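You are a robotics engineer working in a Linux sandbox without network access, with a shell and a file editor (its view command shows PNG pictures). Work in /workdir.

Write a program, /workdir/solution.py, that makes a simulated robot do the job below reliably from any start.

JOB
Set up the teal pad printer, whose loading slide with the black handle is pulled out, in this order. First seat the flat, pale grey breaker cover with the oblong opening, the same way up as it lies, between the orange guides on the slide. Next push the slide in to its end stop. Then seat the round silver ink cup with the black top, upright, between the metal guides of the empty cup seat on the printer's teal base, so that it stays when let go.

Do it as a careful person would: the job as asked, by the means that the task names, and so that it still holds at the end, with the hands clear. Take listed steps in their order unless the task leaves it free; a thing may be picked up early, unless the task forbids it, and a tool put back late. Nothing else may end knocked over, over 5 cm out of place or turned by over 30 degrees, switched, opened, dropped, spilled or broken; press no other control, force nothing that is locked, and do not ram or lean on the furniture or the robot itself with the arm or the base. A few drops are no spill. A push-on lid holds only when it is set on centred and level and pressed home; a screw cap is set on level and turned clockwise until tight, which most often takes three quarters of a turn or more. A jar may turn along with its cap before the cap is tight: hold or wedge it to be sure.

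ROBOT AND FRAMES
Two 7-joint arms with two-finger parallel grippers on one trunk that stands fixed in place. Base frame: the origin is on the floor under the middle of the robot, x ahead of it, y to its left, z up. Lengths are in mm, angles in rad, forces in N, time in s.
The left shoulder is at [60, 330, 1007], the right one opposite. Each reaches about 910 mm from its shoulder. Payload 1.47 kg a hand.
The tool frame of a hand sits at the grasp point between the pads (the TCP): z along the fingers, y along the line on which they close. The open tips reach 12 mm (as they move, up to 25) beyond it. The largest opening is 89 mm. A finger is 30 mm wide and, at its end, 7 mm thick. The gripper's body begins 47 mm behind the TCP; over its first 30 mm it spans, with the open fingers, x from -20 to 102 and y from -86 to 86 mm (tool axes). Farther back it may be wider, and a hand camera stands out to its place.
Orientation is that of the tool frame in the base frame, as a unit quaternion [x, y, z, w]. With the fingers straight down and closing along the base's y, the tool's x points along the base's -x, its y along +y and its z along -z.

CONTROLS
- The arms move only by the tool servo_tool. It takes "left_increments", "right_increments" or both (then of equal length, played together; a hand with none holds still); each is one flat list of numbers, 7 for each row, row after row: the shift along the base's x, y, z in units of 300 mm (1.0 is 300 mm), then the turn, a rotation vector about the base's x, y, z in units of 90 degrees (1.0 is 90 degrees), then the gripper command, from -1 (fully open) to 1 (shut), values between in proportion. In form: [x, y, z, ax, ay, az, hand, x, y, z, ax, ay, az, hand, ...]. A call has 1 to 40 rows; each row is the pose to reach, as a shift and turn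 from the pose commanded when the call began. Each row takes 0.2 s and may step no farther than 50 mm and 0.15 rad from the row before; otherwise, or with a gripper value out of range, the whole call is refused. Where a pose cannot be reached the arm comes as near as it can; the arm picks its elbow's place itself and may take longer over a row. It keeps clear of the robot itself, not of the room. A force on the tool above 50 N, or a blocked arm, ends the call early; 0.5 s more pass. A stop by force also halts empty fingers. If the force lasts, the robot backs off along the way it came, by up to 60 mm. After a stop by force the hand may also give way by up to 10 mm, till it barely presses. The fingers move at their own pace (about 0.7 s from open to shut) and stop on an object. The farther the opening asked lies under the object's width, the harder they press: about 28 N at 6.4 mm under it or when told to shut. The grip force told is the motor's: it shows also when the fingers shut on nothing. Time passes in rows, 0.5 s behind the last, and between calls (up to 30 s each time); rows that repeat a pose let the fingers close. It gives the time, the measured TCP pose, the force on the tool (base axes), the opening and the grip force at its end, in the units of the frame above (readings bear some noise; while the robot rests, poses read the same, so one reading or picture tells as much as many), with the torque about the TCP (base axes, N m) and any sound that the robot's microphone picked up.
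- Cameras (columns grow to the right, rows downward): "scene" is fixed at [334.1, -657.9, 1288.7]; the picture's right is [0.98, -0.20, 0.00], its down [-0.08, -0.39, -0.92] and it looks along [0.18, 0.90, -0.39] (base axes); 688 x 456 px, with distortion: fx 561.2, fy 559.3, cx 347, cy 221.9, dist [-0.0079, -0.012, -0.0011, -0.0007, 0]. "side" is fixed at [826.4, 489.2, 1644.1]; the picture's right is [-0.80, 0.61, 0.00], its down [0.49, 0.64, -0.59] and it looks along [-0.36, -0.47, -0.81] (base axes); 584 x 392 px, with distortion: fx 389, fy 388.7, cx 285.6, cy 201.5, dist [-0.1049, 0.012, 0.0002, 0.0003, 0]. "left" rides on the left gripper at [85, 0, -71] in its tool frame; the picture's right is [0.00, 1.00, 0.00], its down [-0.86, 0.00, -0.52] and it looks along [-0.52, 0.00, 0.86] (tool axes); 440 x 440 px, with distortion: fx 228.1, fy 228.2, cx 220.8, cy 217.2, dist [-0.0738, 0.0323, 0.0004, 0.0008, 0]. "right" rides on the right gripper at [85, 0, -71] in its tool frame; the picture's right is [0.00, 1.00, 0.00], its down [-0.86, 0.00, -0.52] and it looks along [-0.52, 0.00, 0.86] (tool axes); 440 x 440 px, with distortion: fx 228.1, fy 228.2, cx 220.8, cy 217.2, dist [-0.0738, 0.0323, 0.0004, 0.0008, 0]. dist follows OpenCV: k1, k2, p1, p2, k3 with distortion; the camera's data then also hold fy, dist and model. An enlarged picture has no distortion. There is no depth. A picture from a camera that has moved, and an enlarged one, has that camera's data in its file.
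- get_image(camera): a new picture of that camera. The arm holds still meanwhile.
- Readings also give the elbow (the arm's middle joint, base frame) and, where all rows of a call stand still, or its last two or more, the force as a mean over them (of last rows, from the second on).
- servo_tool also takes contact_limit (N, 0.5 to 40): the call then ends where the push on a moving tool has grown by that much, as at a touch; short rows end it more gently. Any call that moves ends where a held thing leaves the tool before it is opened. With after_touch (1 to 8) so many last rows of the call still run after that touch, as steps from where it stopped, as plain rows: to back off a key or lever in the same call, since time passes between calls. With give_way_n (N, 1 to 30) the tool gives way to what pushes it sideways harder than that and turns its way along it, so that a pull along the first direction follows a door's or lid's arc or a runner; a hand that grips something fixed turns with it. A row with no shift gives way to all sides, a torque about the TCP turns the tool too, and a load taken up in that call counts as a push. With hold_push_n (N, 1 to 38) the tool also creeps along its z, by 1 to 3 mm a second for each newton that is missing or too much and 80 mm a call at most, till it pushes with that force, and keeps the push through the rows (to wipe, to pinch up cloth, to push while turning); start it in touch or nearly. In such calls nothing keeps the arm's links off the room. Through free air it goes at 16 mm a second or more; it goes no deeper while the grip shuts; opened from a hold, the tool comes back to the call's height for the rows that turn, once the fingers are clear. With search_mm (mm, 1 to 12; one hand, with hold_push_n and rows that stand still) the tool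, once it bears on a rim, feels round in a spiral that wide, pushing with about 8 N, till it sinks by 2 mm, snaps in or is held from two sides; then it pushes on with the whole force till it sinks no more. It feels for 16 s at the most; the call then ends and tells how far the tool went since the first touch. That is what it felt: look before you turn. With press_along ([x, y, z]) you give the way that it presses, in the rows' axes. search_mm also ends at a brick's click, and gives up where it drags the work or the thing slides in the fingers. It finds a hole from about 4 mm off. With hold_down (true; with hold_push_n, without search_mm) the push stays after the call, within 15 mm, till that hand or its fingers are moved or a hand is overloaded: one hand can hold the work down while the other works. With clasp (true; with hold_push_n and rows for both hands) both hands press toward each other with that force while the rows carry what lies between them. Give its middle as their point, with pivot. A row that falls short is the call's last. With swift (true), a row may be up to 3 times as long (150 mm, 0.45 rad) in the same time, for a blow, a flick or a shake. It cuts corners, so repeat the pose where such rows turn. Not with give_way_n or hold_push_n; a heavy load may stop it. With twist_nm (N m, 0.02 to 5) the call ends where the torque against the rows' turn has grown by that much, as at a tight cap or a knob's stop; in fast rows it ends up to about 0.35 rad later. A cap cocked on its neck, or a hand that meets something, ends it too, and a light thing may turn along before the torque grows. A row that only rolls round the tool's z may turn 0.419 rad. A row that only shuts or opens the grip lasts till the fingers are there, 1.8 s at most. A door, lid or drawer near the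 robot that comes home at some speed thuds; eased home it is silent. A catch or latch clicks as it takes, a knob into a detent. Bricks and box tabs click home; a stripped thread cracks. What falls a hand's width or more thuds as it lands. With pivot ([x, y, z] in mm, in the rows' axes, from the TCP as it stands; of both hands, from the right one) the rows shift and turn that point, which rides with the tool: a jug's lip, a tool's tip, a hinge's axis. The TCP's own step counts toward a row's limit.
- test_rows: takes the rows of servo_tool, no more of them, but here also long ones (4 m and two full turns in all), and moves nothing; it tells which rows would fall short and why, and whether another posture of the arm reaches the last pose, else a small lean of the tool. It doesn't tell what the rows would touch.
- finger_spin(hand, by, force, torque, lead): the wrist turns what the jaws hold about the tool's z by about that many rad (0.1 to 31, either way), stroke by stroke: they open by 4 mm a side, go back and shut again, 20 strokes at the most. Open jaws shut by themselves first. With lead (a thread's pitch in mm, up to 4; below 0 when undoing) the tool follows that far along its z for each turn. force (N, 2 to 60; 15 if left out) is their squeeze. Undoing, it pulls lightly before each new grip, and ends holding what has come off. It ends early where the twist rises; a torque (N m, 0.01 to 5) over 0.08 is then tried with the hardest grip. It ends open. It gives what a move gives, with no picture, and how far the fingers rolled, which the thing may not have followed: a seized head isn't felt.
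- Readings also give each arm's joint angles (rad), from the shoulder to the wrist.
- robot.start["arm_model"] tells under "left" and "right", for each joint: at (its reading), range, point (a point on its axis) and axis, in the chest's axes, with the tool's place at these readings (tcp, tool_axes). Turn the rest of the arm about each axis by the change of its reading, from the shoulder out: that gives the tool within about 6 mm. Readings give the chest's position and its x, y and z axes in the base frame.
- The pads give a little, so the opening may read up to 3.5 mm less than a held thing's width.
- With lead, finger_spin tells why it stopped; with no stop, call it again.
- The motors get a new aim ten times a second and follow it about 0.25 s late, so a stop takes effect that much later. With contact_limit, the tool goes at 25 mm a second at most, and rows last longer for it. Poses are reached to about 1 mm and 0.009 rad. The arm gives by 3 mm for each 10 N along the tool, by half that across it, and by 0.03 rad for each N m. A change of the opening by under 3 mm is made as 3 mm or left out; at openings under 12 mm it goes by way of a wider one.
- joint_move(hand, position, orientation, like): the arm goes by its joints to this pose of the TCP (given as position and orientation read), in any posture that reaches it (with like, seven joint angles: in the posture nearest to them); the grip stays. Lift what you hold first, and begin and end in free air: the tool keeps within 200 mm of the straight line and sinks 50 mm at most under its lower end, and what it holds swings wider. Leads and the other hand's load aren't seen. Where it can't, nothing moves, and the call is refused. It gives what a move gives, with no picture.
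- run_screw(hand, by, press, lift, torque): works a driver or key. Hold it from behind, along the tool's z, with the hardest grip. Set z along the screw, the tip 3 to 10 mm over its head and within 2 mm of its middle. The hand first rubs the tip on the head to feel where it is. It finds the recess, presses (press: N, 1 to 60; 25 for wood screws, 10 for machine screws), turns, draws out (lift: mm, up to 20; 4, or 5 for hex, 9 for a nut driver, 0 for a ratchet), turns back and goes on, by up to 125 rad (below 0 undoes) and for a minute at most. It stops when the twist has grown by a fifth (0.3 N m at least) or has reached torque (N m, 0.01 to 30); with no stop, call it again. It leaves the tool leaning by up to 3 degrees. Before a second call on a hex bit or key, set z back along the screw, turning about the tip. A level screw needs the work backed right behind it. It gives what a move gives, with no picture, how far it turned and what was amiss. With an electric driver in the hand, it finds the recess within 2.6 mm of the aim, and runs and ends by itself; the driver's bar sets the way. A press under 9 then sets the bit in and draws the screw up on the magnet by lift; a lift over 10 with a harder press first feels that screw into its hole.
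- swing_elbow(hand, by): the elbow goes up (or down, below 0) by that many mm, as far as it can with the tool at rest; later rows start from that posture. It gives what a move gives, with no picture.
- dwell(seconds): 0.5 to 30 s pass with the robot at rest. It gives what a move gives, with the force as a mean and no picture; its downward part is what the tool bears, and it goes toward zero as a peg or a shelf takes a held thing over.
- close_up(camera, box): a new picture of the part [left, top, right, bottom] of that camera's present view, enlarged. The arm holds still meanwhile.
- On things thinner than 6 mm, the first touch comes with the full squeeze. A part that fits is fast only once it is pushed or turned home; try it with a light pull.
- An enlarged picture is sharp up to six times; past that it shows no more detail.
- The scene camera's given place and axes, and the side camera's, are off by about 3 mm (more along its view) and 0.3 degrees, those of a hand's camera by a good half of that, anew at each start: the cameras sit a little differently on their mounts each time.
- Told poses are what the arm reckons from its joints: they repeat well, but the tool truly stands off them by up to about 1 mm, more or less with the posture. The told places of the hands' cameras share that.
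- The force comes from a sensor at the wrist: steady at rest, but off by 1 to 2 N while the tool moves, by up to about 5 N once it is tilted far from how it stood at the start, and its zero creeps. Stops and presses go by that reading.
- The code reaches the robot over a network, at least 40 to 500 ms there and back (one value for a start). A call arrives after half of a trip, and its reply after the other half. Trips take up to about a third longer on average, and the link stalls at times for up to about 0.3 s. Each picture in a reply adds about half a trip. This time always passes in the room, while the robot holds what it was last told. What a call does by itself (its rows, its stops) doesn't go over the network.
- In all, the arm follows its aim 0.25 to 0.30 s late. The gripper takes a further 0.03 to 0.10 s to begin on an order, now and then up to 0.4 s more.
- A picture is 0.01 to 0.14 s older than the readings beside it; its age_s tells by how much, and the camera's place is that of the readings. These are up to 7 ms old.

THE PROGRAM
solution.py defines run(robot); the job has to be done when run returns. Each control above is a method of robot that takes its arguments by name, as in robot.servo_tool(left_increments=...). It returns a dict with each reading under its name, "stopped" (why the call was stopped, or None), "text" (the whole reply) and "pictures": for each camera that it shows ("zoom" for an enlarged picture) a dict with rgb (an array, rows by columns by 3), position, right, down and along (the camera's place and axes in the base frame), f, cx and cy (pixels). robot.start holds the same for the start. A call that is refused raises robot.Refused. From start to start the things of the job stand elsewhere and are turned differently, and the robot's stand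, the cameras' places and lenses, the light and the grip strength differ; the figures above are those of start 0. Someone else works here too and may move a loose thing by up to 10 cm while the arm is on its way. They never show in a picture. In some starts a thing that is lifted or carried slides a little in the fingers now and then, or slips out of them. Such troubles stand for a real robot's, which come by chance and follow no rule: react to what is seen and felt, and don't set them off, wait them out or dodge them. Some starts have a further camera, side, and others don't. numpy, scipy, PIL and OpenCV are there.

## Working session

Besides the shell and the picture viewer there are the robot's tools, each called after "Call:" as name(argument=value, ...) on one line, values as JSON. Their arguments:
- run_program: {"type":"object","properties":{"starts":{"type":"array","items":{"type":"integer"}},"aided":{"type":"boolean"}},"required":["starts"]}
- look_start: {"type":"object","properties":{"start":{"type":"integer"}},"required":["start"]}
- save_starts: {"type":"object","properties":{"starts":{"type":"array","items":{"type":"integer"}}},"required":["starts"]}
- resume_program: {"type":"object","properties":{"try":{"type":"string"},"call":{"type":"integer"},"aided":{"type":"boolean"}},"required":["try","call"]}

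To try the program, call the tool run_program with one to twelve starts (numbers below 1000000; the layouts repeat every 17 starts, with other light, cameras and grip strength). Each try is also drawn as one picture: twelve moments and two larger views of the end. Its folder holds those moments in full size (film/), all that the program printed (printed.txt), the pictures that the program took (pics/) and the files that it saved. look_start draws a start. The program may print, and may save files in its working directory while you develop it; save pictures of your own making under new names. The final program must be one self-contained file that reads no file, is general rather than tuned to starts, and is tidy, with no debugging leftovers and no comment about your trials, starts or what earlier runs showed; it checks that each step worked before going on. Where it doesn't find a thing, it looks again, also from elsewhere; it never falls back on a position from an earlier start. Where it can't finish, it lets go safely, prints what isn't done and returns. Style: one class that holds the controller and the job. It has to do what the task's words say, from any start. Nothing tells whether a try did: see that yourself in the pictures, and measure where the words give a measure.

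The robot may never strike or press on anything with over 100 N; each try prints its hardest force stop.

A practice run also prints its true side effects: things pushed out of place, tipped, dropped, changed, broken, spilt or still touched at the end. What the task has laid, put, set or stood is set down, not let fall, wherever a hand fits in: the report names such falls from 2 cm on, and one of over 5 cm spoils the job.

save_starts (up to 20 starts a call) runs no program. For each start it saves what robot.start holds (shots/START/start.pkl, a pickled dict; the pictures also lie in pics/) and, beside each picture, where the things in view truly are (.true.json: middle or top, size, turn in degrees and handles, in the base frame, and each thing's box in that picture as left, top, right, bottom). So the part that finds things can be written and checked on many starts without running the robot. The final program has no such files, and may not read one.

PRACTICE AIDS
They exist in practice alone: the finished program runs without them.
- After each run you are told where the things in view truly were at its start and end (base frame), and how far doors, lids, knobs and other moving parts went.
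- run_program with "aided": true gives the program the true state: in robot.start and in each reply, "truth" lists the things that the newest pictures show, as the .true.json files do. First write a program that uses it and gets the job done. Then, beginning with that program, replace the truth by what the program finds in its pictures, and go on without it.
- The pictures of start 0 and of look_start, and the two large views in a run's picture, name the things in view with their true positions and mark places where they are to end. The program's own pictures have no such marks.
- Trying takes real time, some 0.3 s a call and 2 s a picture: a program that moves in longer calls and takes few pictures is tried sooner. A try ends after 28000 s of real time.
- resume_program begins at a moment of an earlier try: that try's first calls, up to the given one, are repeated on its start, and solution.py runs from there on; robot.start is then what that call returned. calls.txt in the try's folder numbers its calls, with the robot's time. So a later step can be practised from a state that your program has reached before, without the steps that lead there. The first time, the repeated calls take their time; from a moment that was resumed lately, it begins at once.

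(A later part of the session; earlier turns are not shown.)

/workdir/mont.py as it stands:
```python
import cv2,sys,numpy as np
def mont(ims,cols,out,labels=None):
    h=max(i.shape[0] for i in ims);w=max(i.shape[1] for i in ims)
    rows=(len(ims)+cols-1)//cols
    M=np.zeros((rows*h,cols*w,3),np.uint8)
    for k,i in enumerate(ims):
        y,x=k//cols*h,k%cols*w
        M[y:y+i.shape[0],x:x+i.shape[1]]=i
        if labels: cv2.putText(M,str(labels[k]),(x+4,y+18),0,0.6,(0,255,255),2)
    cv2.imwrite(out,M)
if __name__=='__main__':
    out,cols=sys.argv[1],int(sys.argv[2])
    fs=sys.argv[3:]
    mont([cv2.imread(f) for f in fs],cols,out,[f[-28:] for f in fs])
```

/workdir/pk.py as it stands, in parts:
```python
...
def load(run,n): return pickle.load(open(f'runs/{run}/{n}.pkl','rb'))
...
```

Call:
run_program(starts=[8,9,10,11])

```text
start 8: the program ran to its end; ended at 89 s after 27 calls; force stops 0; side effects: none; picture: runs/011_start8/film.png
truly, at the start (base frame, mm): blank breaker cover middle [562.0, -128.0, 830.0], turned -4.0 degrees; pad printer fixture top [640.0, -6.0, 876.0], turned -90.0 degrees; pad printer loading slide middle [605.0, -6.0, 872.0], slid to 130.0 (shut 0.0, open 130.0); ink cup middle [575.0, 229.0, 848.0], turned -112.0 degrees; ink cup seat top [780.0, 200.0, 870.0], turned -90.0 degrees; pad printer power switch middle [675.0, -146.0, 905.0], turned to 0.0 degrees (shut 0.0, open 90.0); pad printer print button middle [681.0, -234.0, 905.0], slid to -0.0 (shut 0.0, open 2.0); pad printer printing pad middle [770.0, 30.0, 1000.0], slid to -0.0 (shut 0.0, open 70.0); thirty-two amp unmarked breaker handle middle [741.0, 357.0, 893.0], turned to -18.0 degrees (shut -18.0, open 18.0)
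truly, at the end (base frame, mm): blank breaker cover middle [605.0, -60.0, 830.0], turned -2.0 degrees; pad printer fixture top [640.0, -6.0, 876.0], turned -90.0 degrees; pad printer loading slide middle [605.0, -6.0, 872.0], slid to 130.0 (shut 0.0, open 130.0); ink cup middle [575.0, 229.0, 848.0], turned -112.0 degrees; ink cup seat top [780.0, 200.0, 870.0], turned -90.0 degrees; lens cloth middle [554.0, 498.0, 821.0], its own corners [[476.0, 561.0, 824.0], [491.0, 424.0, 821.0], [628.0, 436.0, 824.0], [613.0, 573.0, 821.0]], 100% lying open; pad printer print button middle [681.0, -234.0, 905.0], slid to -0.0 (shut 0.0, open 2.0); pad printer power switch middle [675.0, -146.0, 905.0], turned to 0.0 degrees (shut 0.0, open 90.0); thirty-two amp unmarked breaker handle middle [741.0, 357.0, 893.0], turned to -18.0 degrees (shut -18.0, open 18.0); hundred twenty-five amp unmarked breaker handle middle [741.0, 467.0, 893.0], turned to -18.0 degrees (shut -18.0, open 18.0)
truly, parts that move: pad printer loading slide slides from 0 (shut) to 130 (open) mm: 130 at the start, 130 to 130 on the way, 130 at the end; pad printer power switch turns from 0 (shut) to 90 (open) degrees: 0 at the start, 0 to 0 on the way, 0 at the end; pad printer print button slides from 0 (shut) to 2 (open) mm: -0 at the start, -0 to -0 on the way, -0 at the end; pad printer printing pad slides from 0 (shut) to 70 (open) mm: -0 at the start, -0 to -0 on the way, -0 at the end; thirty-two amp unmarked breaker handle turns from -18 (shut) to 18 (open) degrees: -18 at the start, -18 to -18 on the way, -18 at the end; hundred twenty-five amp unmarked breaker handle turns from -18 (shut) to 18 (open) degrees: -18 at the start, -18 to -18 on the way, -18 at the end
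#14 Trying to seat the breaker cover: the breaker cover is not between the fingers
#21 Trying to seat the breaker cover: no hand fits round the breaker cover
#22 Trying to seat the breaker cover: no hand fits round the breaker cover
#23 Trying to seat the breaker cover: no hand fits round the breaker cover
#24 Trying to seat the breaker cover: no hand fits round the breaker cover
#25 Trying to seat the breaker cover: no hand fits round the breaker cover
#26 Trying to seat the breaker cover: no hand fits round the breaker cover
#27 Trying to seat the breaker cover: no hand fits round the breaker cover
#27 Not done: seat the breaker cover; push the slide in; seat the ink cup

start 9: the program crashed; ended at 296 s after 111 calls; force stops 0; side effects: none; picture: runs/011_start9/film.png
truly, at the start (base frame, mm): blank breaker cover middle [587.0, -229.0, 830.0], turned 153.0 degrees; pad printer fixture top [640.0, 44.0, 876.0], turned -90.0 degrees; pad printer loading slide middle [605.0, 44.0, 872.0], slid to 130.0 (shut 0.0, open 130.0); ink cup middle [490.0, 369.0, 848.0], turned -145.0 degrees; ink cup seat top [780.0, 250.0, 870.0], turned -90.0 degrees; pad printer power switch middle [675.0, -96.0, 905.0], turned to 0.0 degrees (shut 0.0, open 90.0); pad printer print button middle [681.0, -184.0, 905.0], slid to -0.0 (shut 0.0, open 2.0)
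truly, at the end (base frame, mm): blank breaker cover middle [773.0, 44.0, 886.0], turned 0.0 degrees; pad printer fixture top [770.0, 44.0, 876.0], turned -90.0 degrees; pad printer loading slide middle [735.0, 44.0, 872.0], slid to -0.0 (shut 0.0, open 130.0); ink cup middle [505.0, -52.0, 848.0], turned 95.0 degrees; ink cup seat top [780.0, 250.0, 870.0], turned -90.0 degrees; pad printer power switch middle [675.0, -96.0, 905.0], turned to 0.0 degrees (shut 0.0, open 90.0); pad printer print button middle [681.0, -184.0, 905.0], slid to -0.0 (shut 0.0, open 2.0); pad printer printing pad middle [770.0, 80.0, 1000.0], slid to -0.0 (shut 0.0, open 70.0)
truly, parts that move: pad printer loading slide slides from 0 (shut) to 130 (open) mm: 130 at the start, -0 to 130 on the way, -0 at the end; pad printer power switch turns from 0 (shut) to 90 (open) degrees: 0 at the start, 0 to 0 on the way, 0 at the end; pad printer print button slides from 0 (shut) to 2 (open) mm: -0 at the start, -0 to -0 on the way, -0 at the end; pad printer printing pad slides from 0 (shut) to 70 (open) mm: -0 at the start, -0 to -0 on the way, -0 at the end; thirty-two amp unmarked breaker handle turns from -18 (shut) to 18 (open) degrees: -18 at the start, -18 to -18 on the way, -18 at the end; hundred twenty-five amp unmarked breaker handle turns from -18 (shut) to 18 (open) degrees: -18 at the start, -18 to -18 on the way, -18 at the end; sixty-three amp breaker handle turns from -18 (shut) to 18 (open) degrees: -18 at the start, -18 to -18 on the way, -18 at the end
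#19 Trying to seat the breaker cover: practice drop of breaker cover
#88 Trying to seat the ink cup: practice drop of ink cup
#101 Trying to seat the ink cup: the left arm fell short
#102 Trying to seat the ink cup: the left arm fell short
#103 Trying to seat the ink cup: the left arm fell short
#104 Trying to seat the ink cup: the left arm fell short
#105 Trying to seat the ink cup: the left arm fell short
#106 Trying to seat the ink cup: the left arm fell short
#107 Trying to seat the ink cup: the left arm fell short
#111 Trying to put the load down: the left arm fell short
Traceback (most recent call last):
  File "solution.py", line 989, in run
    PrinterSetup(robot).run()
    ~~~~~~~~~~~~~~~~~~~~~~~^^
  File "solution.py", line 493, in run
    self.attempt("put the load down", self.let_go)
    ~~~~~~~~~~~~^^^^^^^^^^^^^^^^^^^^^^^^^^^^^^^^^^
  File "solution.py", line 501, in attempt
    step()
    ~~~~^^
  File "solution.py", line 546, in let_go
    self.put_down(seating=False)
    ~~~~~~~~~~~~~^^^^^^^^^^^^^^^
  File "solution.py", line 594, in put_down
    hand, thing = held["hand"], held["thing"]
                  ~~~~^^^^^^^^
TypeError: 'NoneType' object is not subscriptable

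start 10: the program ran to its end; ended at 382 s after 159 calls; force stops 0; side effects: none; picture: runs/011_start10/film.png
truly, at the start (base frame, mm): blank breaker cover middle [541.0, -213.0, 830.0], turned 125.0 degrees; pad printer fixture top [640.0, 94.0, 876.0], turned -90.0 degrees; pad printer loading slide middle [605.0, 94.0, 872.0], slid to 130.0 (shut 0.0, open 130.0); ink cup middle [555.0, 360.0, 848.0], turned -49.0 degrees; ink cup seat top [780.0, 300.0, 870.0], turned -90.0 degrees; pad printer power switch middle [675.0, -46.0, 905.0], turned to 0.0 degrees (shut 0.0, open 90.0); pad printer print button middle [681.0, -134.0, 905.0], slid to -0.0 (shut 0.0, open 2.0); pad printer printing pad middle [770.0, 130.0, 1000.0], slid to -0.0 (shut 0.0, open 70.0); thirty-two amp unmarked breaker handle middle [741.0, 418.0, 893.0], turned to -18.0 degrees (shut -18.0, open 18.0)
truly, at the end (base frame, mm): blank breaker cover middle [770.0, 95.0, 886.0], turned 180.0 degrees; pad printer fixture top [770.0, 94.0, 876.0], turned -90.0 degrees; pad printer loading slide middle [735.0, 94.0, 872.0], slid to 0.0 (shut 0.0, open 130.0); ink cup middle [780.0, 299.0, 898.0], turned -119.0 degrees; ink cup seat top [780.0, 300.0, 870.0], turned -90.0 degrees; lens cloth middle [554.0, 598.0, 821.0], its own corners [[476.0, 661.0, 824.0], [491.0, 524.0, 821.0], [628.0, 536.0, 824.0], [613.0, 673.0, 821.0]], 100% lying open; thirty-two amp unmarked breaker handle middle [741.0, 418.0, 893.0], turned to -18.0 degrees (shut -18.0, open 18.0); pad printer print button middle [681.0, -134.0, 905.0], slid to -0.0 (shut 0.0, open 2.0)
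truly, parts that move: pad printer loading slide slides from 0 (shut) to 130 (open) mm: 130 at the start, 0 to 130 on the way, 0 at the end; pad printer power switch turns from 0 (shut) to 90 (open) degrees: 0 at the start, 0 to 0 on the way, 0 at the end; pad printer print button slides from 0 (shut) to 2 (open) mm: -0 at the start, -0 to -0 on the way, -0 at the end; pad printer printing pad slides from 0 (shut) to 70 (open) mm: -0 at the start, -0 to -0 on the way, -0 at the end; thirty-two amp unmarked breaker handle turns from -18 (shut) to 18 (open) degrees: -18 at the start, -18 to -18 on the way, -18 at the end; hundred twenty-five amp unmarked breaker handle turns from -18 (shut) to 18 (open) degrees: -18 at the start, -18 to -18 on the way, -18 at the end; sixty-three amp breaker handle turns from -18 (shut) to 18 (open) degrees: -18 at the start, -18 to -18 on the way, -18 at the end
#13 Trying to seat the breaker cover: a finger touched something on its way round the breaker cover
#27 Trying to seat the breaker cover: practice drop of breaker cover
#79 Trying to seat the breaker cover: the breaker cover is not in its place yet
#120 Trying to seat the ink cup: practice drop of ink cup
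#159 The printer is set up.

start 11: the program ran to its end; ended at 432 s after 135 calls; force stops 0; side effects: none; picture: runs/011_start11/film.png
truly, at the start (base frame, mm): blank breaker cover middle [580.0, -159.0, 830.0], turned -117.0 degrees; pad printer fixture top [640.0, -6.0, 876.0], turned -90.0 degrees; pad printer loading slide middle [605.0, -6.0, 872.0], slid to 130.0 (shut 0.0, open 130.0); ink cup middle [485.0, 272.0, 848.0], turned -20.0 degrees; ink cup seat top [780.0, 200.0, 870.0], turned -90.0 degrees; pad printer power switch middle [675.0, -146.0, 905.0], turned to 0.0 degrees (shut 0.0, open 90.0); pad printer print button middle [681.0, -234.0, 905.0], slid to -0.0 (shut 0.0, open 2.0); pad printer printing pad middle [770.0, 30.0, 1000.0], slid to -0.0 (shut 0.0, open 70.0); thirty-two amp unmarked breaker handle middle [741.0, 324.0, 893.0], turned to -18.0 degrees (shut -18.0, open 18.0); lens cloth middle [554.0, 498.0, 821.0], its own corners [[476.0, 561.0, 824.0], [491.0, 424.0, 821.0], [628.0, 436.0, 824.0], [613.0, 573.0, 821.0]], 100% lying open; unmarked circuit breaker middle [750.0, 324.0, 852.0], turned -92.0 degrees
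truly, at the end (base frame, mm): blank breaker cover middle [552.0, -113.0, 881.0], turned -177.0 degrees; pad printer fixture top [640.0, -6.0, 876.0], turned -90.0 degrees; pad printer loading slide middle [605.0, -6.0, 872.0], slid to 129.9 (shut 0.0, open 130.0); ink cup middle [485.0, 272.0, 848.0], turned -20.0 degrees; ink cup seat top [780.0, 200.0, 870.0], turned -90.0 degrees; lens cloth middle [554.0, 498.0, 821.0], its own corners [[476.0, 561.0, 824.0], [491.0, 424.0, 821.0], [628.0, 436.0, 824.0], [613.0, 573.0, 821.0]], 100% lying open; pad printer print button middle [681.0, -234.0, 905.0], slid to -0.0 (shut 0.0, open 2.0); pad printer power switch middle [675.0, -146.0, 905.0], turned to 0.0 degrees (shut 0.0, open 90.0); thirty-two amp unmarked breaker handle middle [741.0, 324.0, 893.0], turned to -18.0 degrees (shut -18.0, open 18.0); hundred twenty-five amp unmarked breaker handle middle [741.0, 434.0, 893.0], turned to -18.0 degrees (shut -18.0, open 18.0)
truly, parts that move: pad printer loading slide slides from 0 (shut) to 130 (open) mm: 130 at the start, 129.9 to 130 on the way, 129.9 at the end; pad printer power switch turns from 0 (shut) to 90 (open) degrees: 0 at the start, 0 to 0 on the way, 0 at the end; pad printer print button slides from 0 (shut) to 2 (open) mm: -0 at the start, -0 to -0 on the way, -0 at the end; pad printer printing pad slides from 0 (shut) to 70 (open) mm: -0 at the start, -0 to -0 on the way, -0 at the end; thirty-two amp unmarked breaker handle turns from -18 (shut) to 18 (open) degrees: -18 at the start, -18 to -18 on the way, -18 at the end; hundred twenty-five amp unmarked breaker handle turns from -18 (shut) to 18 (open) degrees: -18 at the start, -18 to -18 on the way, -18 at the end
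#35 Trying to seat the breaker cover: practice drop of breaker cover
#50 Trying to seat the breaker cover: the breaker cover is nowhere to be seen
#64 Trying to seat the breaker cover: the breaker cover is nowhere to be seen
#78 Trying to seat the breaker cover: the breaker cover is nowhere to be seen
#92 Trying to seat the breaker cover: the breaker cover is nowhere to be seen
#106 Trying to seat the breaker cover: the breaker cover is nowhere to be seen
#120 Trying to seat the breaker cover: the breaker cover is nowhere to be seen
#134 Trying to seat the breaker cover: the breaker cover is nowhere to be seen
#135 Not done: seat the breaker cover; push the slide in; seat the ink cup
```

```bash
cd /workdir; sed -n '/DROP breaker/,/DROP ink/p' runs/011_start9/log.txt | grep -vE "^route" | sed 's/  */ /g; s/ J \[.*\] e[0-9]*//; s/stopped in row.*asked.*/TOUCH/' | cut -c1-170 | head -60; echo ......; sed -n '/DROP ink/,$p' runs/011_start9/log.txt | sed 's/  */ /g' | cut -c1-250 | head -50
```

```text
DROP breaker cover [ -50. -106. 33.]
 #18 48.6s r n5 ( 588.9 -67.0 935.0 | f 90.2 t 14.6) err 0.4 0.008 w88.8 F [-0.2, 0.2, 0.3] 
 #19 50.5s r n6 ( 588.8 -67.0 1005.0 | f 90.2 t 14.6) err 0.1 0.000 w88.8 F [0.0, -0.1, 0.2] 
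Trying to seat the breaker cover: practice drop of breaker cover
 #20 look 5 right
survey [] unknown: ['breaker cover', 'ink cup'] C[3 | 33 32 32 32 31 31] K[25 20 4 9 - - 11 5] 4.2s
 #21 look 6 left
survey [('ink cup', '( 489.0 368.4 820.2 | -0.0)', 0.2)] unknown: ['breaker cover'] C[26 | 34 34 33 33 33 32] K[95 48 35 8 5 6 8 3] 4.5s
 #22 63.6s r n16 ( 380.0 -360.5 1129.6 | f 0.1 t 25.3) err 0.6 0.006 w88.8 F [-0.1, 0.0, 0.1] 
 #23 66.2s l n9 ( 419.6 59.5 1109.8 | f -0.0 t 35.0) err 0.7 0.002 w88.8 F [-0.3, -0.4, -0.4] 
 #24 look 7 left
survey [('ink cup', '( 488.8 370.7 819.2 | -0.0)', 0.5)] unknown: ['breaker cover'] C[- | 56 55 48 38 36 34] K[100] 3.9s
 #25 72.8s l n9 ( 379.9 360.9 1130.0 | f -0.1 t 25.1) err 0.9 0.003 w88.8 F [-0.1, -0.3, -0.3] 
 #26 look 8 right
survey [('breaker cover', '( 597.8 -70.2 857.3 | 179.7 lean 35.1 to -90)', 35.1)] unknown: [] C[28 | 96 95 74 49 46 44] K[-] 4.3s
grip 259 right ( -0.0 -60.8 26.2 | f 90.0 t 30.0) ( 597.8 -35.6 913.8 | f -90.3 t 5.1) 0.7s
 #27 84.2s r n19 ( 549.0 -41.7 983.8 | f -90.6 t 4.9) err 0.7 0.006 w88.8 F [-0.1, -0.7, -0.1] 
 #28 87.1s r n11 ( 598.6 -42.0 983.3 | f -89.9 t 5.3) err 1.1 0.008 7 w88.8 F [-0.3, -0.5, 0.1] 
 #29 look 9 right
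survey [('breaker cover', '( 595.1 -72.0 856.8 | 179.9 lean 35.1 to -90)', 35.1), ('ink cup', '( 489.0 368.6 819.4 | 0.0)', 0.7)] unknown: [] C[88] K[70 23 19 13 6 29 18 
grip 229 right ( -0.0 -60.8 26.2 | f 90.0 t 30.0) ( 595.0 -37.3 913.3 | f -90.1 t 5.1) 0.9s
 #30 89.6s r n2 ( 595.2 -44.0 983.3 | f -90.5 t 5.2) err 0.6 0.010 w88.8 F [0.1, -0.3, 0.1] 
 #31 94.1s r n19 ( 594.1 -37.3 913.3 | f -90.0 t 4.8) err 0.9 0.006 4 w88.8 F [-0.1, -0.4, 0.1] 
 #32 look 10 right
survey [('breaker cover', '( 595.2 -71.9 857.3 | 179.9 lean 35.2 to -90)', 35.2)] unknown: [] C[83] K[30] 0.0s
 #33 96.4s r n3 ( 594.0 -37.7 913.8 | f -90.0 t 5.0) err 0.6 0.006 w74.7 F [-0.4, -0.3, 1.3] 
 #34 99.3s r n11 ( 594.4 -37.1 949.8 | f -90.1 t 4.9) err 1.2 0.004 10 w74.7 F [-0.3, -0.3, -0.5] 
place ( 529.8 -256.3 821.3 | -179.8) False 0.3s
 #35 102.5s r n11 ( 528.0 -195.9 859.5 | f -89.6 t 30.3) err 0.7 0.003 w74.7 F [-0.1, -0.3, -0.6] 
 #36 look 11 right
load ( 528.0 -257.4 833.1 | -179.6 lean 0.4 to 66) in tool [39.7 0.5 53.8] C[100]
place ( 529.8 -256.3 821.3 | -179.8) False 0.4s
 #37 104.3s r n2 ( 530.2 -194.9 860.3 | f -89.7 t 29.8) err 0.3 0.004 w74.7 F [-0.1, -0.5, -0.8] 
 #38 106.5s r n10 ( 530.1 -194.6 847.9 | f -89.5 t 29.8) err 7.9 0.006 4 w74.7 F [0.0, -0.4, 0.9] TOUCH
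 #39 108.0s r n3 ( 530.1 -194.6 847.8 | f -89.5 t 29.8) err 0.1 0.000 w84.3 F [-0.2, -0.4, 0.3] 
 #40 109.8s r n6 ( 530.1 -181.0 872.3 | f -89.5 t 29.8) err 0.4 0.000 w84.3 F [0.0, -0.5, -0.1] 
 #41 look 12 right
survey [('breaker cover', '( 530.2 -256.0 820.7 | -179.5)', 0.1)] unknown: [] C[100] K[-] 0.0s
grip 69 right ( -0.0 -4.6 24.4 | f 90.0 t 15.0) ( 530.1 -251.4 845.1 | f -89.5 t 15.0) 1.1s
 #42 112.7s r n3 ( 530.1 -181.2 872.1 | f -90.0 t 29.7) err 0.3 0.009 w88.8 F [-0.2, -0.4, -0.1] 
 #43 114.3s r n4 ( 530.2 -233.5 913.4 | f -89.2 t 15.4) err 0.8 0.008 w88.8 F [-0.2, -0.3, 0.1] 
 #44 look 13 right
survey [('breaker cover', '( 530.0 -256.3 820.6 | -179.4)', 0.2)] unknown: [] C[100] K[-] 0.0s
grip 65 right ( -0.0 -4.6 24.4 | f 90.0 t 15.0) ( 529.9 -251.7 845.0 | f -89.4 t 15.0) 1.3s
 #45 116.9s r n2 ( 529.7 -233.6 911.7 | f -89.6 t 14.8) err 0.9 0.005 w88.8 F [-0.4, -0.3, 0.1] 
 #46 121.4s r n19 ( 530.2 -251.2 845.6 | f -89.3 t 15.1) err 0.8 0.005 4 w88.8 F [-0.1, -0.4, 0.1] 
 #47 look 14 right
survey [('breaker cover', '( 530.2 -256.3 820.8 | -179.4)', 0.2)] unknown: [] C[99] K[-] 0.0s
 #48 123.4s r n3 ( 530.1 -251.1 844.8 | f -89.2 t 15.1) err 0.8 0.001 w75.3 F [0.1, -0.5, 0.3] 
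 #49 125.1s r n5 ( 529.5 -251.2 857.1 | f -89.3 t 15.0) err 0.7 0.003 10 w75.3 F [-0.1, -0.5, -0.8] 
place ( 638.8 44.1 877.3 | 0.2) True 0.3s
 #50 132.3s r n21 ( 529.9 -199.5 857.3 | f 43.8 t 15.2) err 0.6 0.005 w75.3 F [-0.1, -0.4, -0.6] 
 #51 134.6s r n8 ( 529.6 -181.0 856.7 | f 90.0 t 15.3) err 0.6 0.006 w75.3 F [-0.1, -0.6, -0.6] 
 #52 136.5s r n6 ( 528.5 -181.2 941.8 | f 90.5 t 14.8) err 0.8 0.007 w75.3 F [0.1, -0.3, -0.6] 
 #53 139.6s r n12 ( 590.9 8.7 942.7 | f 90.5 t 15.0) err 0.6 0.004 w75.3 F [-0.4, -0.5, -0.6] 
 #54 142.7s r n12 ( 639.2 9.1 926.1 | f 90.0 t 15.1) err 0.2 0.005 7 w75.3 F [-0.2, -0.3, -0.6] 
 #55 look 15 right
load ( 639.8 14.3 901.6 | -0.2) in tool [-1.4 0.7 25. ] C[81]
nest True ( 640.9 46.6 875.9 | 0.0) G[58]
place ( 640.9 46.6 875.9 | 0.0) True 0.3s
......
DROP ink cup [ 44. 206. 18.]
 #87 225.4s l n5 ( 681.0 250.2 932.9 | f -30.1 t 30.2) err 0.2 0.002 w88.8 F [-0.3, -0.6, -0.1] J [2.3, -0.5, -2.1, 2.0, -0.5, 0.4, -0.2] e1245 
 #88 227.3s l n6 ( 680.9 250.4 1003.2 | f -30.1 t 30.2) err 0.4 0.000 w88.8 F [-0.3, -0.8, -0.2] J [2.1, -0.5, -1.9, 1.9, -0.4, 0.6, -0.2] e1260 
Trying to seat the ink cup: practice drop of ink cup
 #89 look 23 left
survey [('breaker cover', '( 772.3 43.3 876.2 | 0.1)', 0.2), ('ink cup', '( 689.2 254.8 853.7 | -13.2 lean 94.4 to 173)', 94.4)] unknown: [] C[73 73 60 58 - 76 13 40 10] K[38 | 96 73 72 65 58 57] 2.3s
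grip 126 left ( 6.0 0.0 38.0 | f 0.0 t 30.0) ( 651.2 259.4 856.7 | f -6.8 t 64.4) 4.8s
 #90 236.1s l n3 ( 680.9 250.4 1002.9 | f -30.1 t 30.2) err 0.3 0.000 w81.9 F [-0.3, -0.8, -0.3] J [2.1, -0.5, -1.9, 1.9, -0.4, 0.6, -0.2] e1260 
route left [('( 588.5 267.2 887.0 | f -6.8 t 64.4)', 34)] 0.1s
 #91 238.9s l n10 ( 589.0 267.6 887.4 | f -6.6 t 64.2) err 0.8 0.006 w81.9 F [-0.3, -1.1, -0.7] J [2.6, -0.5, -2.5, 2.6, 0.2, -1.0, -0.3] e1246 
 #92 look 24 left
survey [('breaker cover', '( 764.1 50.6 879.5 | 0.4)', 0.7), ('ink cup', '( 689.5 254.2 854.5 | -13.6 lean 94.3 to 173)', 94.3)] unknown: [] C[90] K[93] 0.0s
grip 114 left ( 6.0 0.0 38.0 | f 0.0 t 30.0) ( 651.4 258.9 857.6 | f -7.0 t 64.3) 5.6s
 #93 245.8s l n2 ( 589.3 266.0 887.4 | f -6.7 t 64.2) err 1.1 0.007 w81.9 F [-0.3, -1.0, -0.9] J [2.6, -0.5, -2.4, 2.6, 0.2, -1.0, -0.3] e1245 
 #94 250.3s l n19 ( 650.8 259.1 858.1 | f -7.2 t 64.5) err 0.8 0.007 4 w81.9 F [-0.2, -1.0, -0.7] J [2.7, -0.7, -2.4, 2.4, 0.2, -1.0, -0.5] e1198 
 #95 look 25 left
survey [('breaker cover', '( 775.2 40.9 876.0 | 0.8)', 0.4), ('ink cup', '( 689.6 254.5 854.6 | -12.7 lean 94.7 to 173)', 94.7)] unknown: [] C[66 45 17 - 32 - - - -] K[85] 1.4s
 #96 253.4s l n3 ( 650.9 259.1 858.0 | f -7.2 t 64.5) err 0.1 0.000 w59.7 F [0.3, -1.1, -0.9] J [2.7, -0.7, -2.4, 2.4, 0.2, -1.0, -0.5] e1198 
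 #97 256.3s l n11 ( 651.0 259.1 894.8 | f -7.2 t 64.5) err 0.2 0.000 10 w59.7 F [-0.1, -0.9, -2.9] J [2.6, -0.6, -2.4, 2.4, 0.2, -0.9, -0.5] e1227 
place ( 529.5 -146.3 821.3 | 30.2) False 4.9s
route left [('( 603.0 258.9 894.8 | f -7.2 t 64.5)', 15), ('( 475.1 20.2 872.0 | f-150.0 t 30.2)', 18), ('( 523.7 -149.6 872.0 | f-150.0 t 30.2)', 22)] 2.6s
 #98 265.3s l n4 ( 603.0 258.8 894.9 | f -7.2 t 64.5) err 0.2 0.000 w59.7 F [-0.1, -1.0, -2.5] J [2.6, -0.5, -2.4, 2.6, 0.2, -1.0, -0.4] e1243 
 #99 270.2s l n21 ( 530.1 123.0 881.8 | f -88.9 t 10.6) err 0.6 0.006 w59.7 F [-0.1, -0.7, -1.8] J [2.3, -0.7, -1.8, 2.0, -0.6, 1.0, -0.7] e1224 
 #100 274.1s l n16 ( 474.5 20.0 871.8 | f-150.1 t 30.2) err 0.7 0.003 w59.7 F [-0.1, -0.9, -1.9] J [2.9, -0.6, -1.9, 2.1, -1.2, 1.2, -1.0] e1244 
 #101 275.8s l n10 ( 497.3 -56.5 872.0 | f-150.0 t 30.4) err 96.8 0.004 w59.7 F [0.2, -0.9, -2.0] J [3.1, -1.2, -1.6, 1.7, -1.7, 1.8, -1.0] e1107 
Trying to seat the ink cup: the left arm fell short
place ( 529.5 -146.3 821.3 | 30.2) False 1.5s
route left [('( 523.7 -149.6 872.0 | f-150.0 t 30.2)', 22)] 0.1s
 #102 278.2s l n6 ( 497.2 -56.4 872.3 | f-150.0 t 30.2) err 96.9 0.003 w59.7 F [-0.1, -0.9, -2.3] J [3.1, -1.2, -1.6, 1.7, -1.7, 1.8, -1.0] e1107 
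Trying to seat the ink cup: the left arm fell short
place ( 529.5 -146.3 821.3 | 30.2) False 1.3s
route left [('( 523.7 -149.6 872.0 | f-150.0 t 30.2)', 22)] 0.1s
 #103 280.6s l n6 ( 497.2 -56.4 872.3 | f-150.0 t 30.2) err 96.9 0.003 w59.7 F [-0.1, -1.0, -2.2] J [3.1, -1.2, -1.6, 1.7, -1.7, 1.8, -1.0] e1107 
Trying to seat the ink cup: the left arm fell short
place ( 529.5 -146.3 821.3 | 30.2) False 1.4s
route left [('( 523.7 -149.6 872.0 | f-150.0 t 30.2)', 22)] 0.1s
 #104 282.9s l n6 ( 497.2 -56.4 872.3 | f-150.0 t 30.2) err 96.9 0.003 w59.7 F [-0.2, -1.0, -2.2] J [3.1, -1.2, -1.6, 1.7, -1.7, 1.8, -1.0] e1107 
Trying to seat the ink cup: the left arm fell short
place ( 529.5 -146.3 821.3 | 30.2) False 1.2s
route left [('( 523.7 -149.6 872.0 | f-150.0 t 30.2)', 22)] 0.1s
 #105 285.2s l n6 ( 497.2 -56.4 872.3 | f-150.0 t 30.2) err 96.9 0.003 w59.7 F [-0.1, -1.0, -2.3] J [3.1, -1.2, -1.6, 1.7, -1.7, 1.8, -1.0] e1107 
Trying to seat the ink cup: the left arm fell short
place ( 529.5 -146.3 821.3 | 30.2) False 1.2s
route left [('( 523.7 -149.6 872.0 | f-150.0 t 30.2)', 22)] 0.1s
 #106 287.3s l n6 ( 497.2 -56.4 872.3 | f-150.0 t 30.2) err 96.9 0.003 w59.7 F [0.0, -1.0, -2.3] J [3.1, -1.2, -1.6, 1.7, -1.7, 1.8, -1.0] e1107 
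Trying to seat the ink cup: the left arm fell short
place ( 529.5 -146.3 821.3 | 30.2) False 1.3s
route left [('( 523.7 -149.6 872.0 | f-150.0 t 30.2)', 22)] 0.1s
 #107 289.6s l n6 ( 497.2 -56.4 872.3 | f-150.0 t 30.2) err 96.9 0.003 w59.7 F [-0.1, -0.9, -2.3] J [3.1, -1.2, -1.6, 1.7, -1.7, 1.8, -1.0] e1107 
Trying to seat the ink cup: the left arm fell short
```

```bash
cd /workdir && grep -n "look" runs/011_start11/log.txt | sed -n 5,16p | tr '\n' ' '; grep -n "look" runs/011_start8/log.txt | tr '\n' ' '; python3 - <<'E'
import pickle,cv2,numpy as np
from mont import mont
ims=[];lab=[]
for r,ns in (('011_start8',(4,5,6,7)),('011_start11',(8,9,10,11))):
  for n in ns:
    im=pickle.load(open(f'runs/{r}/look{n:02d}.pkl','rb'))[0]['rgb'][:,:,::-1]; ims.append(cv2.resize(np.ascontiguousarray(im),(380,380))); lab.append(r[9:]+':%d'%n)
mont(ims,4,'v/a.png',lab)
E
```

```text
30:  #18 look 5 right 37:  #23 look 6 right 43:  #26 look 7 right 48:  #29 look 8 right 60:  #36 look 9 right 62:  #37 look 10 left 68:  #40 look 11 left 72:  #42 look 12 right 74:  #43 look 13 left 78:  #45 look 14 right 84:  #48 look 15 left 86:  #49 look 16 scene 5:  #5 look 1 left 9:  #7 look 2 left 17:  #10 look 3 right 22:  #13 look 4 right 26:  #15 look 5 right 28:  #16 look 6 left 34:  #19 look 7 left 38:  #21 look 8 right 41:  #22 look 9 right 44:  #23 look 10 right 47:  #24 look 11 right 50:  #25 look 12 right 53:  #26 look 13 right 56:  #27 look 14 right 
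```

View /workdir/v/a.png

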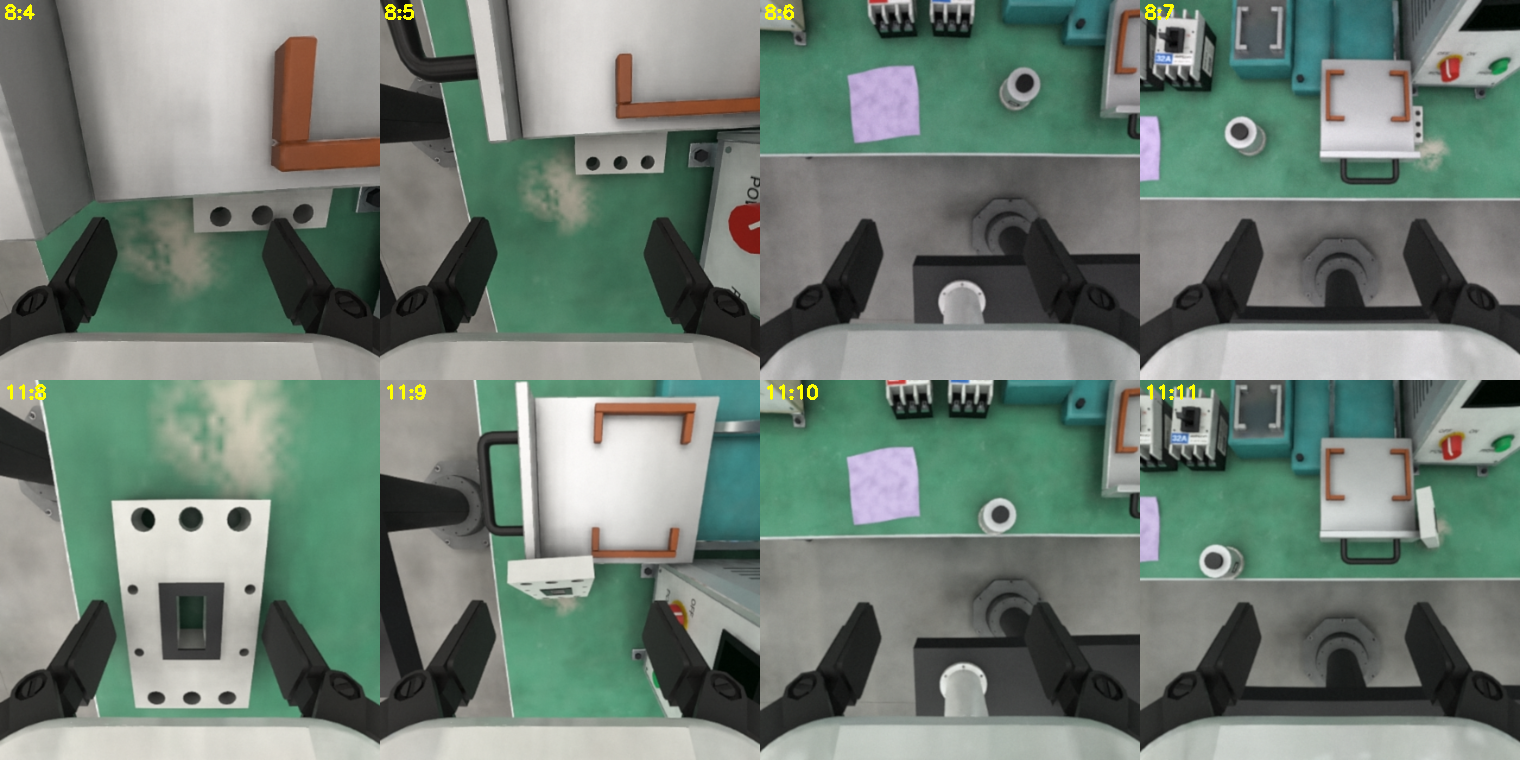

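```bash
cd /workdir && cat > ll.sh <<'E'
#!/bin/bash
# compact log: decisions only
grep -E "^(survey \[\(|grip|place|Trying|DROP|load|nest|drag|Not|The)" runs/$1/log.txt | sed 's/  */ /g; s/breaker //g; s/unknown: \[[^]]*\]//; s/ [0-9.]*s$//; s/\.[0-9] / /g' | cut -c1-${2:-150}
E
chmod +x ll.sh; ./ll.sh 011_start10 | sed -n '/DROP cover/,$p' | grep -vE "^(load|nest)" | uniq | head -70; grep -E "#[0-9]+ .* l n" runs/011_start9/log.txt | sed 's/  */ /g; s/err.*J/J/' | cut -c1-110 | head -28
```

```text
DROP cover [-71. -83. 40.]
Trying to seat the cover: practice drop of cover
survey [('cover', '( 564 -8 862 | 174 lean 38 to -91)', 38.9), ('ink cup', '( 553 361 817 | -0.0)', 0.6)]  C[40 | 99 45 42 32 31 30] K[95]
grip 112 right ( -0 -20 24 | f 90 t 15.0) ( 561 -39 868 | f 84 t 53.8)
survey [('cover', '( 568 -8 868 | 174 lean 38 to -91)', 38.9)]  C[89] K[27]
grip 99 right ( -0 -34 21 | f 90 t 0.0) ( 564 -48 863 | f 84 t 38.9)
survey [('cover', '( 568 -7 868 | 174 lean 39 to -91)', 39.4)]  C[89] K[-]
grip 99 right ( -0 -34 21 | f 90 t 0.0) ( 564 -46 863 | f 84 t 39.4)
survey [('cover', '( 568 -7 868 | 174 lean 39 to -91)', 39.3)]  C[91] K[-]
place ( 526 -146 820 | 179.9) False
survey [('cover', '( 527 -146 824 | -179.8)', 0.5)]  C[100] K[-]
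grip 72 right ( -0 0 21 | f 90 t 0.0) ( 527 -146 845 | f 90 t 0.0)
survey [('cover', '( 527 -146 824 | -179.9)', 0.4)]  C[100] K[-]
grip 69 right ( -0 0 21 | f 90 t 0.0) ( 527 -146 845 | f 90 t 0.0)
survey [('cover', '( 527 -146 824 | -179.8)', 0.3)]  C[100] K[-]
place ( 526 -146 820 | 179.9) False
survey [('cover', '( 527 -147 824 | -179.9)', 0.3)]  C[100] K[-]
grip 71 right ( -0 0 21 | f 90 t 0.0) ( 527 -147 846 | f 90 t 0.0)
survey [('cover', '( 527 -146 825 | -179.9)', 0.6)]  C[100] K[-]
grip 69 right ( -0 0 21 | f 90 t 0.0) ( 527 -146 846 | f 90 t 0.0)
survey [('cover', '( 526 -147 824 | -179.9)', 0.4)]  C[100] K[-]
place ( 526 -146 820 | 179.9) False
survey [('cover', '( 527 -147 824 | 179.9)', 0.3)]  C[100] K[-]
Trying to seat the cover: the cover is not in its place yet
grip 76 right ( -0 -4 24 | f 90 t 15.0) ( 527 -151 849 | f 89 t 15.0)
survey [('cover', '( 528 -148 825 | 179.8)', 0.4)]  C[100] K[-]
grip 72 right ( -0 -4 24 | f 90 t 15.0) ( 528 -152 850 | f 89 t 15.0)
survey [('cover', '( 527 -148 825 | 179.8)', 0.4)]  C[100] K[-]
place ( 637 93 876 | 179.9) True
place ( 640 96 880 | -179.9) True
survey [('cover', '( 640 96 881 | -179.9)', 0.3)]  C[99] K[-]
survey [('cover', '( 767 93 875 | 179.7)', 0.3), ('ink cup', '( 552 359 819 | -0.0)', 0.1)]  C[84] K[100]
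grip 9 left ( 0 0 38 | f -0 t 30.0) ( 552 359 857 | f -0 t 30.0)
survey [('ink cup', '( 553 359 819 | -0.0)', 0.1)]  C[-] K[100]
grip 1 left ( 0 0 38 | f -0 t 30.0) ( 553 359 857 | f -0 t 30.0)
survey [('ink cup', '( 553 359 820 | -0.0)', 0.2)]  C[-] K[100]
place ( 777 299 870 | -0.1) True
DROP ink cup [ 64. 205. 18.]
Trying to seat the ink cup: practice drop of ink cup
survey [('cover', '( 767 94 877 | 179.8)', 0.4), ('ink cup', '( 691 271 854 | -6 lean 94 to 171)', 94.7)]  C[81] K[35 | 98 98 98 98 69 66]
grip 271 left ( 6 0 38 | f 0 t 30.0) ( 654 279 856 | f -10 t 65.7)
survey [('cover', '( 765 96 875 | -179.8)', 0.4), ('ink cup', '( 692 271 852 | -6 lean 94 to 171)', 94.5)]  C[85] K[92]
grip 286 left ( 6 0 38 | f 0 t 30.0) ( 654 277 855 | f -9 t 64.5)
survey [('cover', '( 762 100 876 | 179.7)', 0.7), ('ink cup', '( 691 272 852 | -6 lean 94 to 171)', 94.6)]  C[80] K[91]
grip 278 left ( 6 0 38 | f 0 t 30.0) ( 653 278 855 | f -9 t 64.6)
survey [('cover', '( 764 97 875 | -179.3)', 0.4), ('ink cup', '( 694 272 851 | -8 lean 97 to 170)', 97.2)]  C[97] K[71 21 0 18 22 18 14 24 9]
place ( 527 -96 820 | 44.9) False
survey [('ink cup', '( 525 -98 821 | 45.2)', 0.3)]  C[57] K[63 63 19 15 15 18 21 32 37]
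grip 22 left ( 0 0 38 | f -0 t 15.0) ( 525 -98 859 | f-119 t 15.0)
survey [('ink cup', '( 526 -96 819 | 45.2)', 0.2)]  C[-] K[97]
grip 17 left ( 0 0 38 | f -0 t 15.0) ( 526 -96 857 | f-119 t 15.0)
survey [('ink cup', '( 525 -97 820 | 45.2)', 0.3)]  C[-] K[93]
place ( 777 299 870 | 134.9) True
place ( 778 299 871 | 135.0) True
survey [('ink cup', '( 778 299 870 | 135.0)', 0.6)]  C[43 42 36 - 15 49 49 0 -] K[68 9 11 19 32 27 30 13 4]
The printer is set up.
 #3 12.7s l n21 ( 394.5 101.7 1121.9 | f -67.4 t 22.0) J [0.6, -0.5, -0.1, 2.2, 0.2, 1.2, -0.7] e1289 
 #4 16.1s l n13 ( 420.0 59.7 1109.9 | f -0.0 t 35.0) J [0.1, -0.5, 0.6, 2.3, -0.1, 0.9, 0.7] e1282 
 #6 23.4s l n7 ( 569.0 114.6 987.1 | f -0.7 t 39.8) J [-0.3, -0.1, 0.7, 2.3, -0.7, 0.3, 1.0] e1302 
 #8 27.3s l n10 ( 380.1 360.4 1130.2 | f 0.2 t 25.1) J [0.0, -0.9, -0.1, 2.4, -0.1, 1.2, -0.0] e1234 
 #23 66.2s l n9 ( 419.6 59.5 1109.8 | f -0.0 t 35.0) J [-0.0, -0.6, 0.7, 2.3, -0.0, 0.9, 0.7] e1274 
 #25 72.8s l n9 ( 379.9 360.9 1130.0 | f -0.1 t 25.1) J [0.0, -0.9, -0.1, 2.4, -0.1, 1.2, -0.0] e1232 
 #63 160.8s l n3 ( 380.2 360.5 1130.2 | f -0.1 t 25.1) J [0.0, -0.9, -0.1, 2.4, -0.1, 1.2, -0.0] e1234 
 #64 165.2s l n18 ( 451.7 47.1 937.0 | f -90.0 t 0.3) J [0.6, 0.1, 0.0, 2.0, -0.0, 1.0, -0.9] e1295 
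 #65 167.6s l n8 ( 450.8 47.2 902.9 | f -90.0 t 0.2) J [0.6, 0.1, 0.0, 2.1, -0.0, 0.9, -0.9] e1291 
 #66 176.1s l n39 ( 564.4 47.4 903.0 | f -90.0 t 0.3) J [0.5, 0.4, 0.0, 1.7, 0.0, 1.0, -1.1] e1254 
 #67 179.2s l n15 ( 592.8 47.1 902.8 | f -90.5 t 0.2) J [0.5, 0.5, 0.0, 1.5, 0.0, 1.1, -1.1] e1238 stopped in 
 #68 180.5s l n3 ( 581.1 47.4 903.1 | f -90.5 t 0.1) J [0.5, 0.5, 0.0, 1.6, -0.0, 1.1, -1.1] e1245 
 #69 182.2s l n5 ( 580.7 47.1 948.4 | f -90.5 t 0.1) J [0.5, 0.4, 0.0, 1.5, -0.0, 1.2, -1.1] e1251 
 #70 184.1s l n3 ( 580.7 47.1 948.3 | f -90.5 t 0.1) J [0.5, 0.4, 0.0, 1.5, -0.0, 1.2, -1.1] e1251 
 #71 189.0s l n20 ( 569.2 114.1 987.2 | f 0.1 t 39.9) J [0.5, -0.0, -0.0, 2.3, -0.8, 0.4, 1.1] e1302 
 #75 195.0s l n7 ( 419.4 60.0 1110.1 | f 0.0 t 34.8) J [0.7, -0.4, 0.1, 2.2, -0.5, 0.9, 1.0] e1294 
 #77 201.4s l n3 ( 419.8 60.1 1109.8 | f 0.2 t 34.7) J [0.7, -0.4, 0.1, 2.2, -0.5, 0.9, 1.0] e1294 
 #78 204.3s l n11 ( 458.5 388.7 917.5 | f -30.1 t 30.1) J [0.8, -0.7, -1.1, 2.7, -0.6, 0.5, -0.4] e1237 
 #80 208.6s l n2 ( 459.4 386.0 919.9 | f -30.1 t 30.1) J [0.8, -0.7, -1.1, 2.7, -0.6, 0.5, -0.4] e1237 
 #81 213.1s l n19 ( 488.5 369.1 859.1 | f -30.1 t 30.2) J [1.1, -0.5, -1.5, 2.7, -0.5, 0.2, -0.4] e1265 
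 #83 215.1s l n3 ( 488.6 369.5 859.2 | f -30.1 t 30.2) J [1.1, -0.5, -1.5, 2.7, -0.5, 0.2, -0.4] e1265 
 #84 216.7s l n5 ( 488.5 368.9 870.4 | f -29.9 t 30.2) J [1.1, -0.5, -1.4, 2.7, -0.5, 0.2, -0.4] e1263 
 #85 222.0s l n12 ( 652.1 250.3 932.9 | f -29.9 t 30.2) J [2.1, -0.5, -2.0, 2.1, -0.4, 0.4, -0.2] e1260 
 #86 223.3s l n3 ( 681.2 250.3 933.0 | f -29.9 t 30.2) J [2.3, -0.5, -2.1, 2.0, -0.5, 0.4, -0.2] e1245 
 #87 225.4s l n5 ( 681.0 250.2 932.9 | f -30.1 t 30.2) J [2.3, -0.5, -2.1, 2.0, -0.5, 0.4, -0.2] e1245 
 #88 227.3s l n6 ( 680.9 250.4 1003.2 | f -30.1 t 30.2) J [2.1, -0.5, -1.9, 1.9, -0.4, 0.6, -0.2] e1260 
 #90 236.1s l n3 ( 680.9 250.4 1002.9 | f -30.1 t 30.2) J [2.1, -0.5, -1.9, 1.9, -0.4, 0.6, -0.2] e1260 
 #91 238.9s l n10 ( 589.0 267.6 887.4 | f -6.6 t 64.2) J [2.6, -0.5, -2.5, 2.6, 0.2, -1.0, -0.3] e1246 
```

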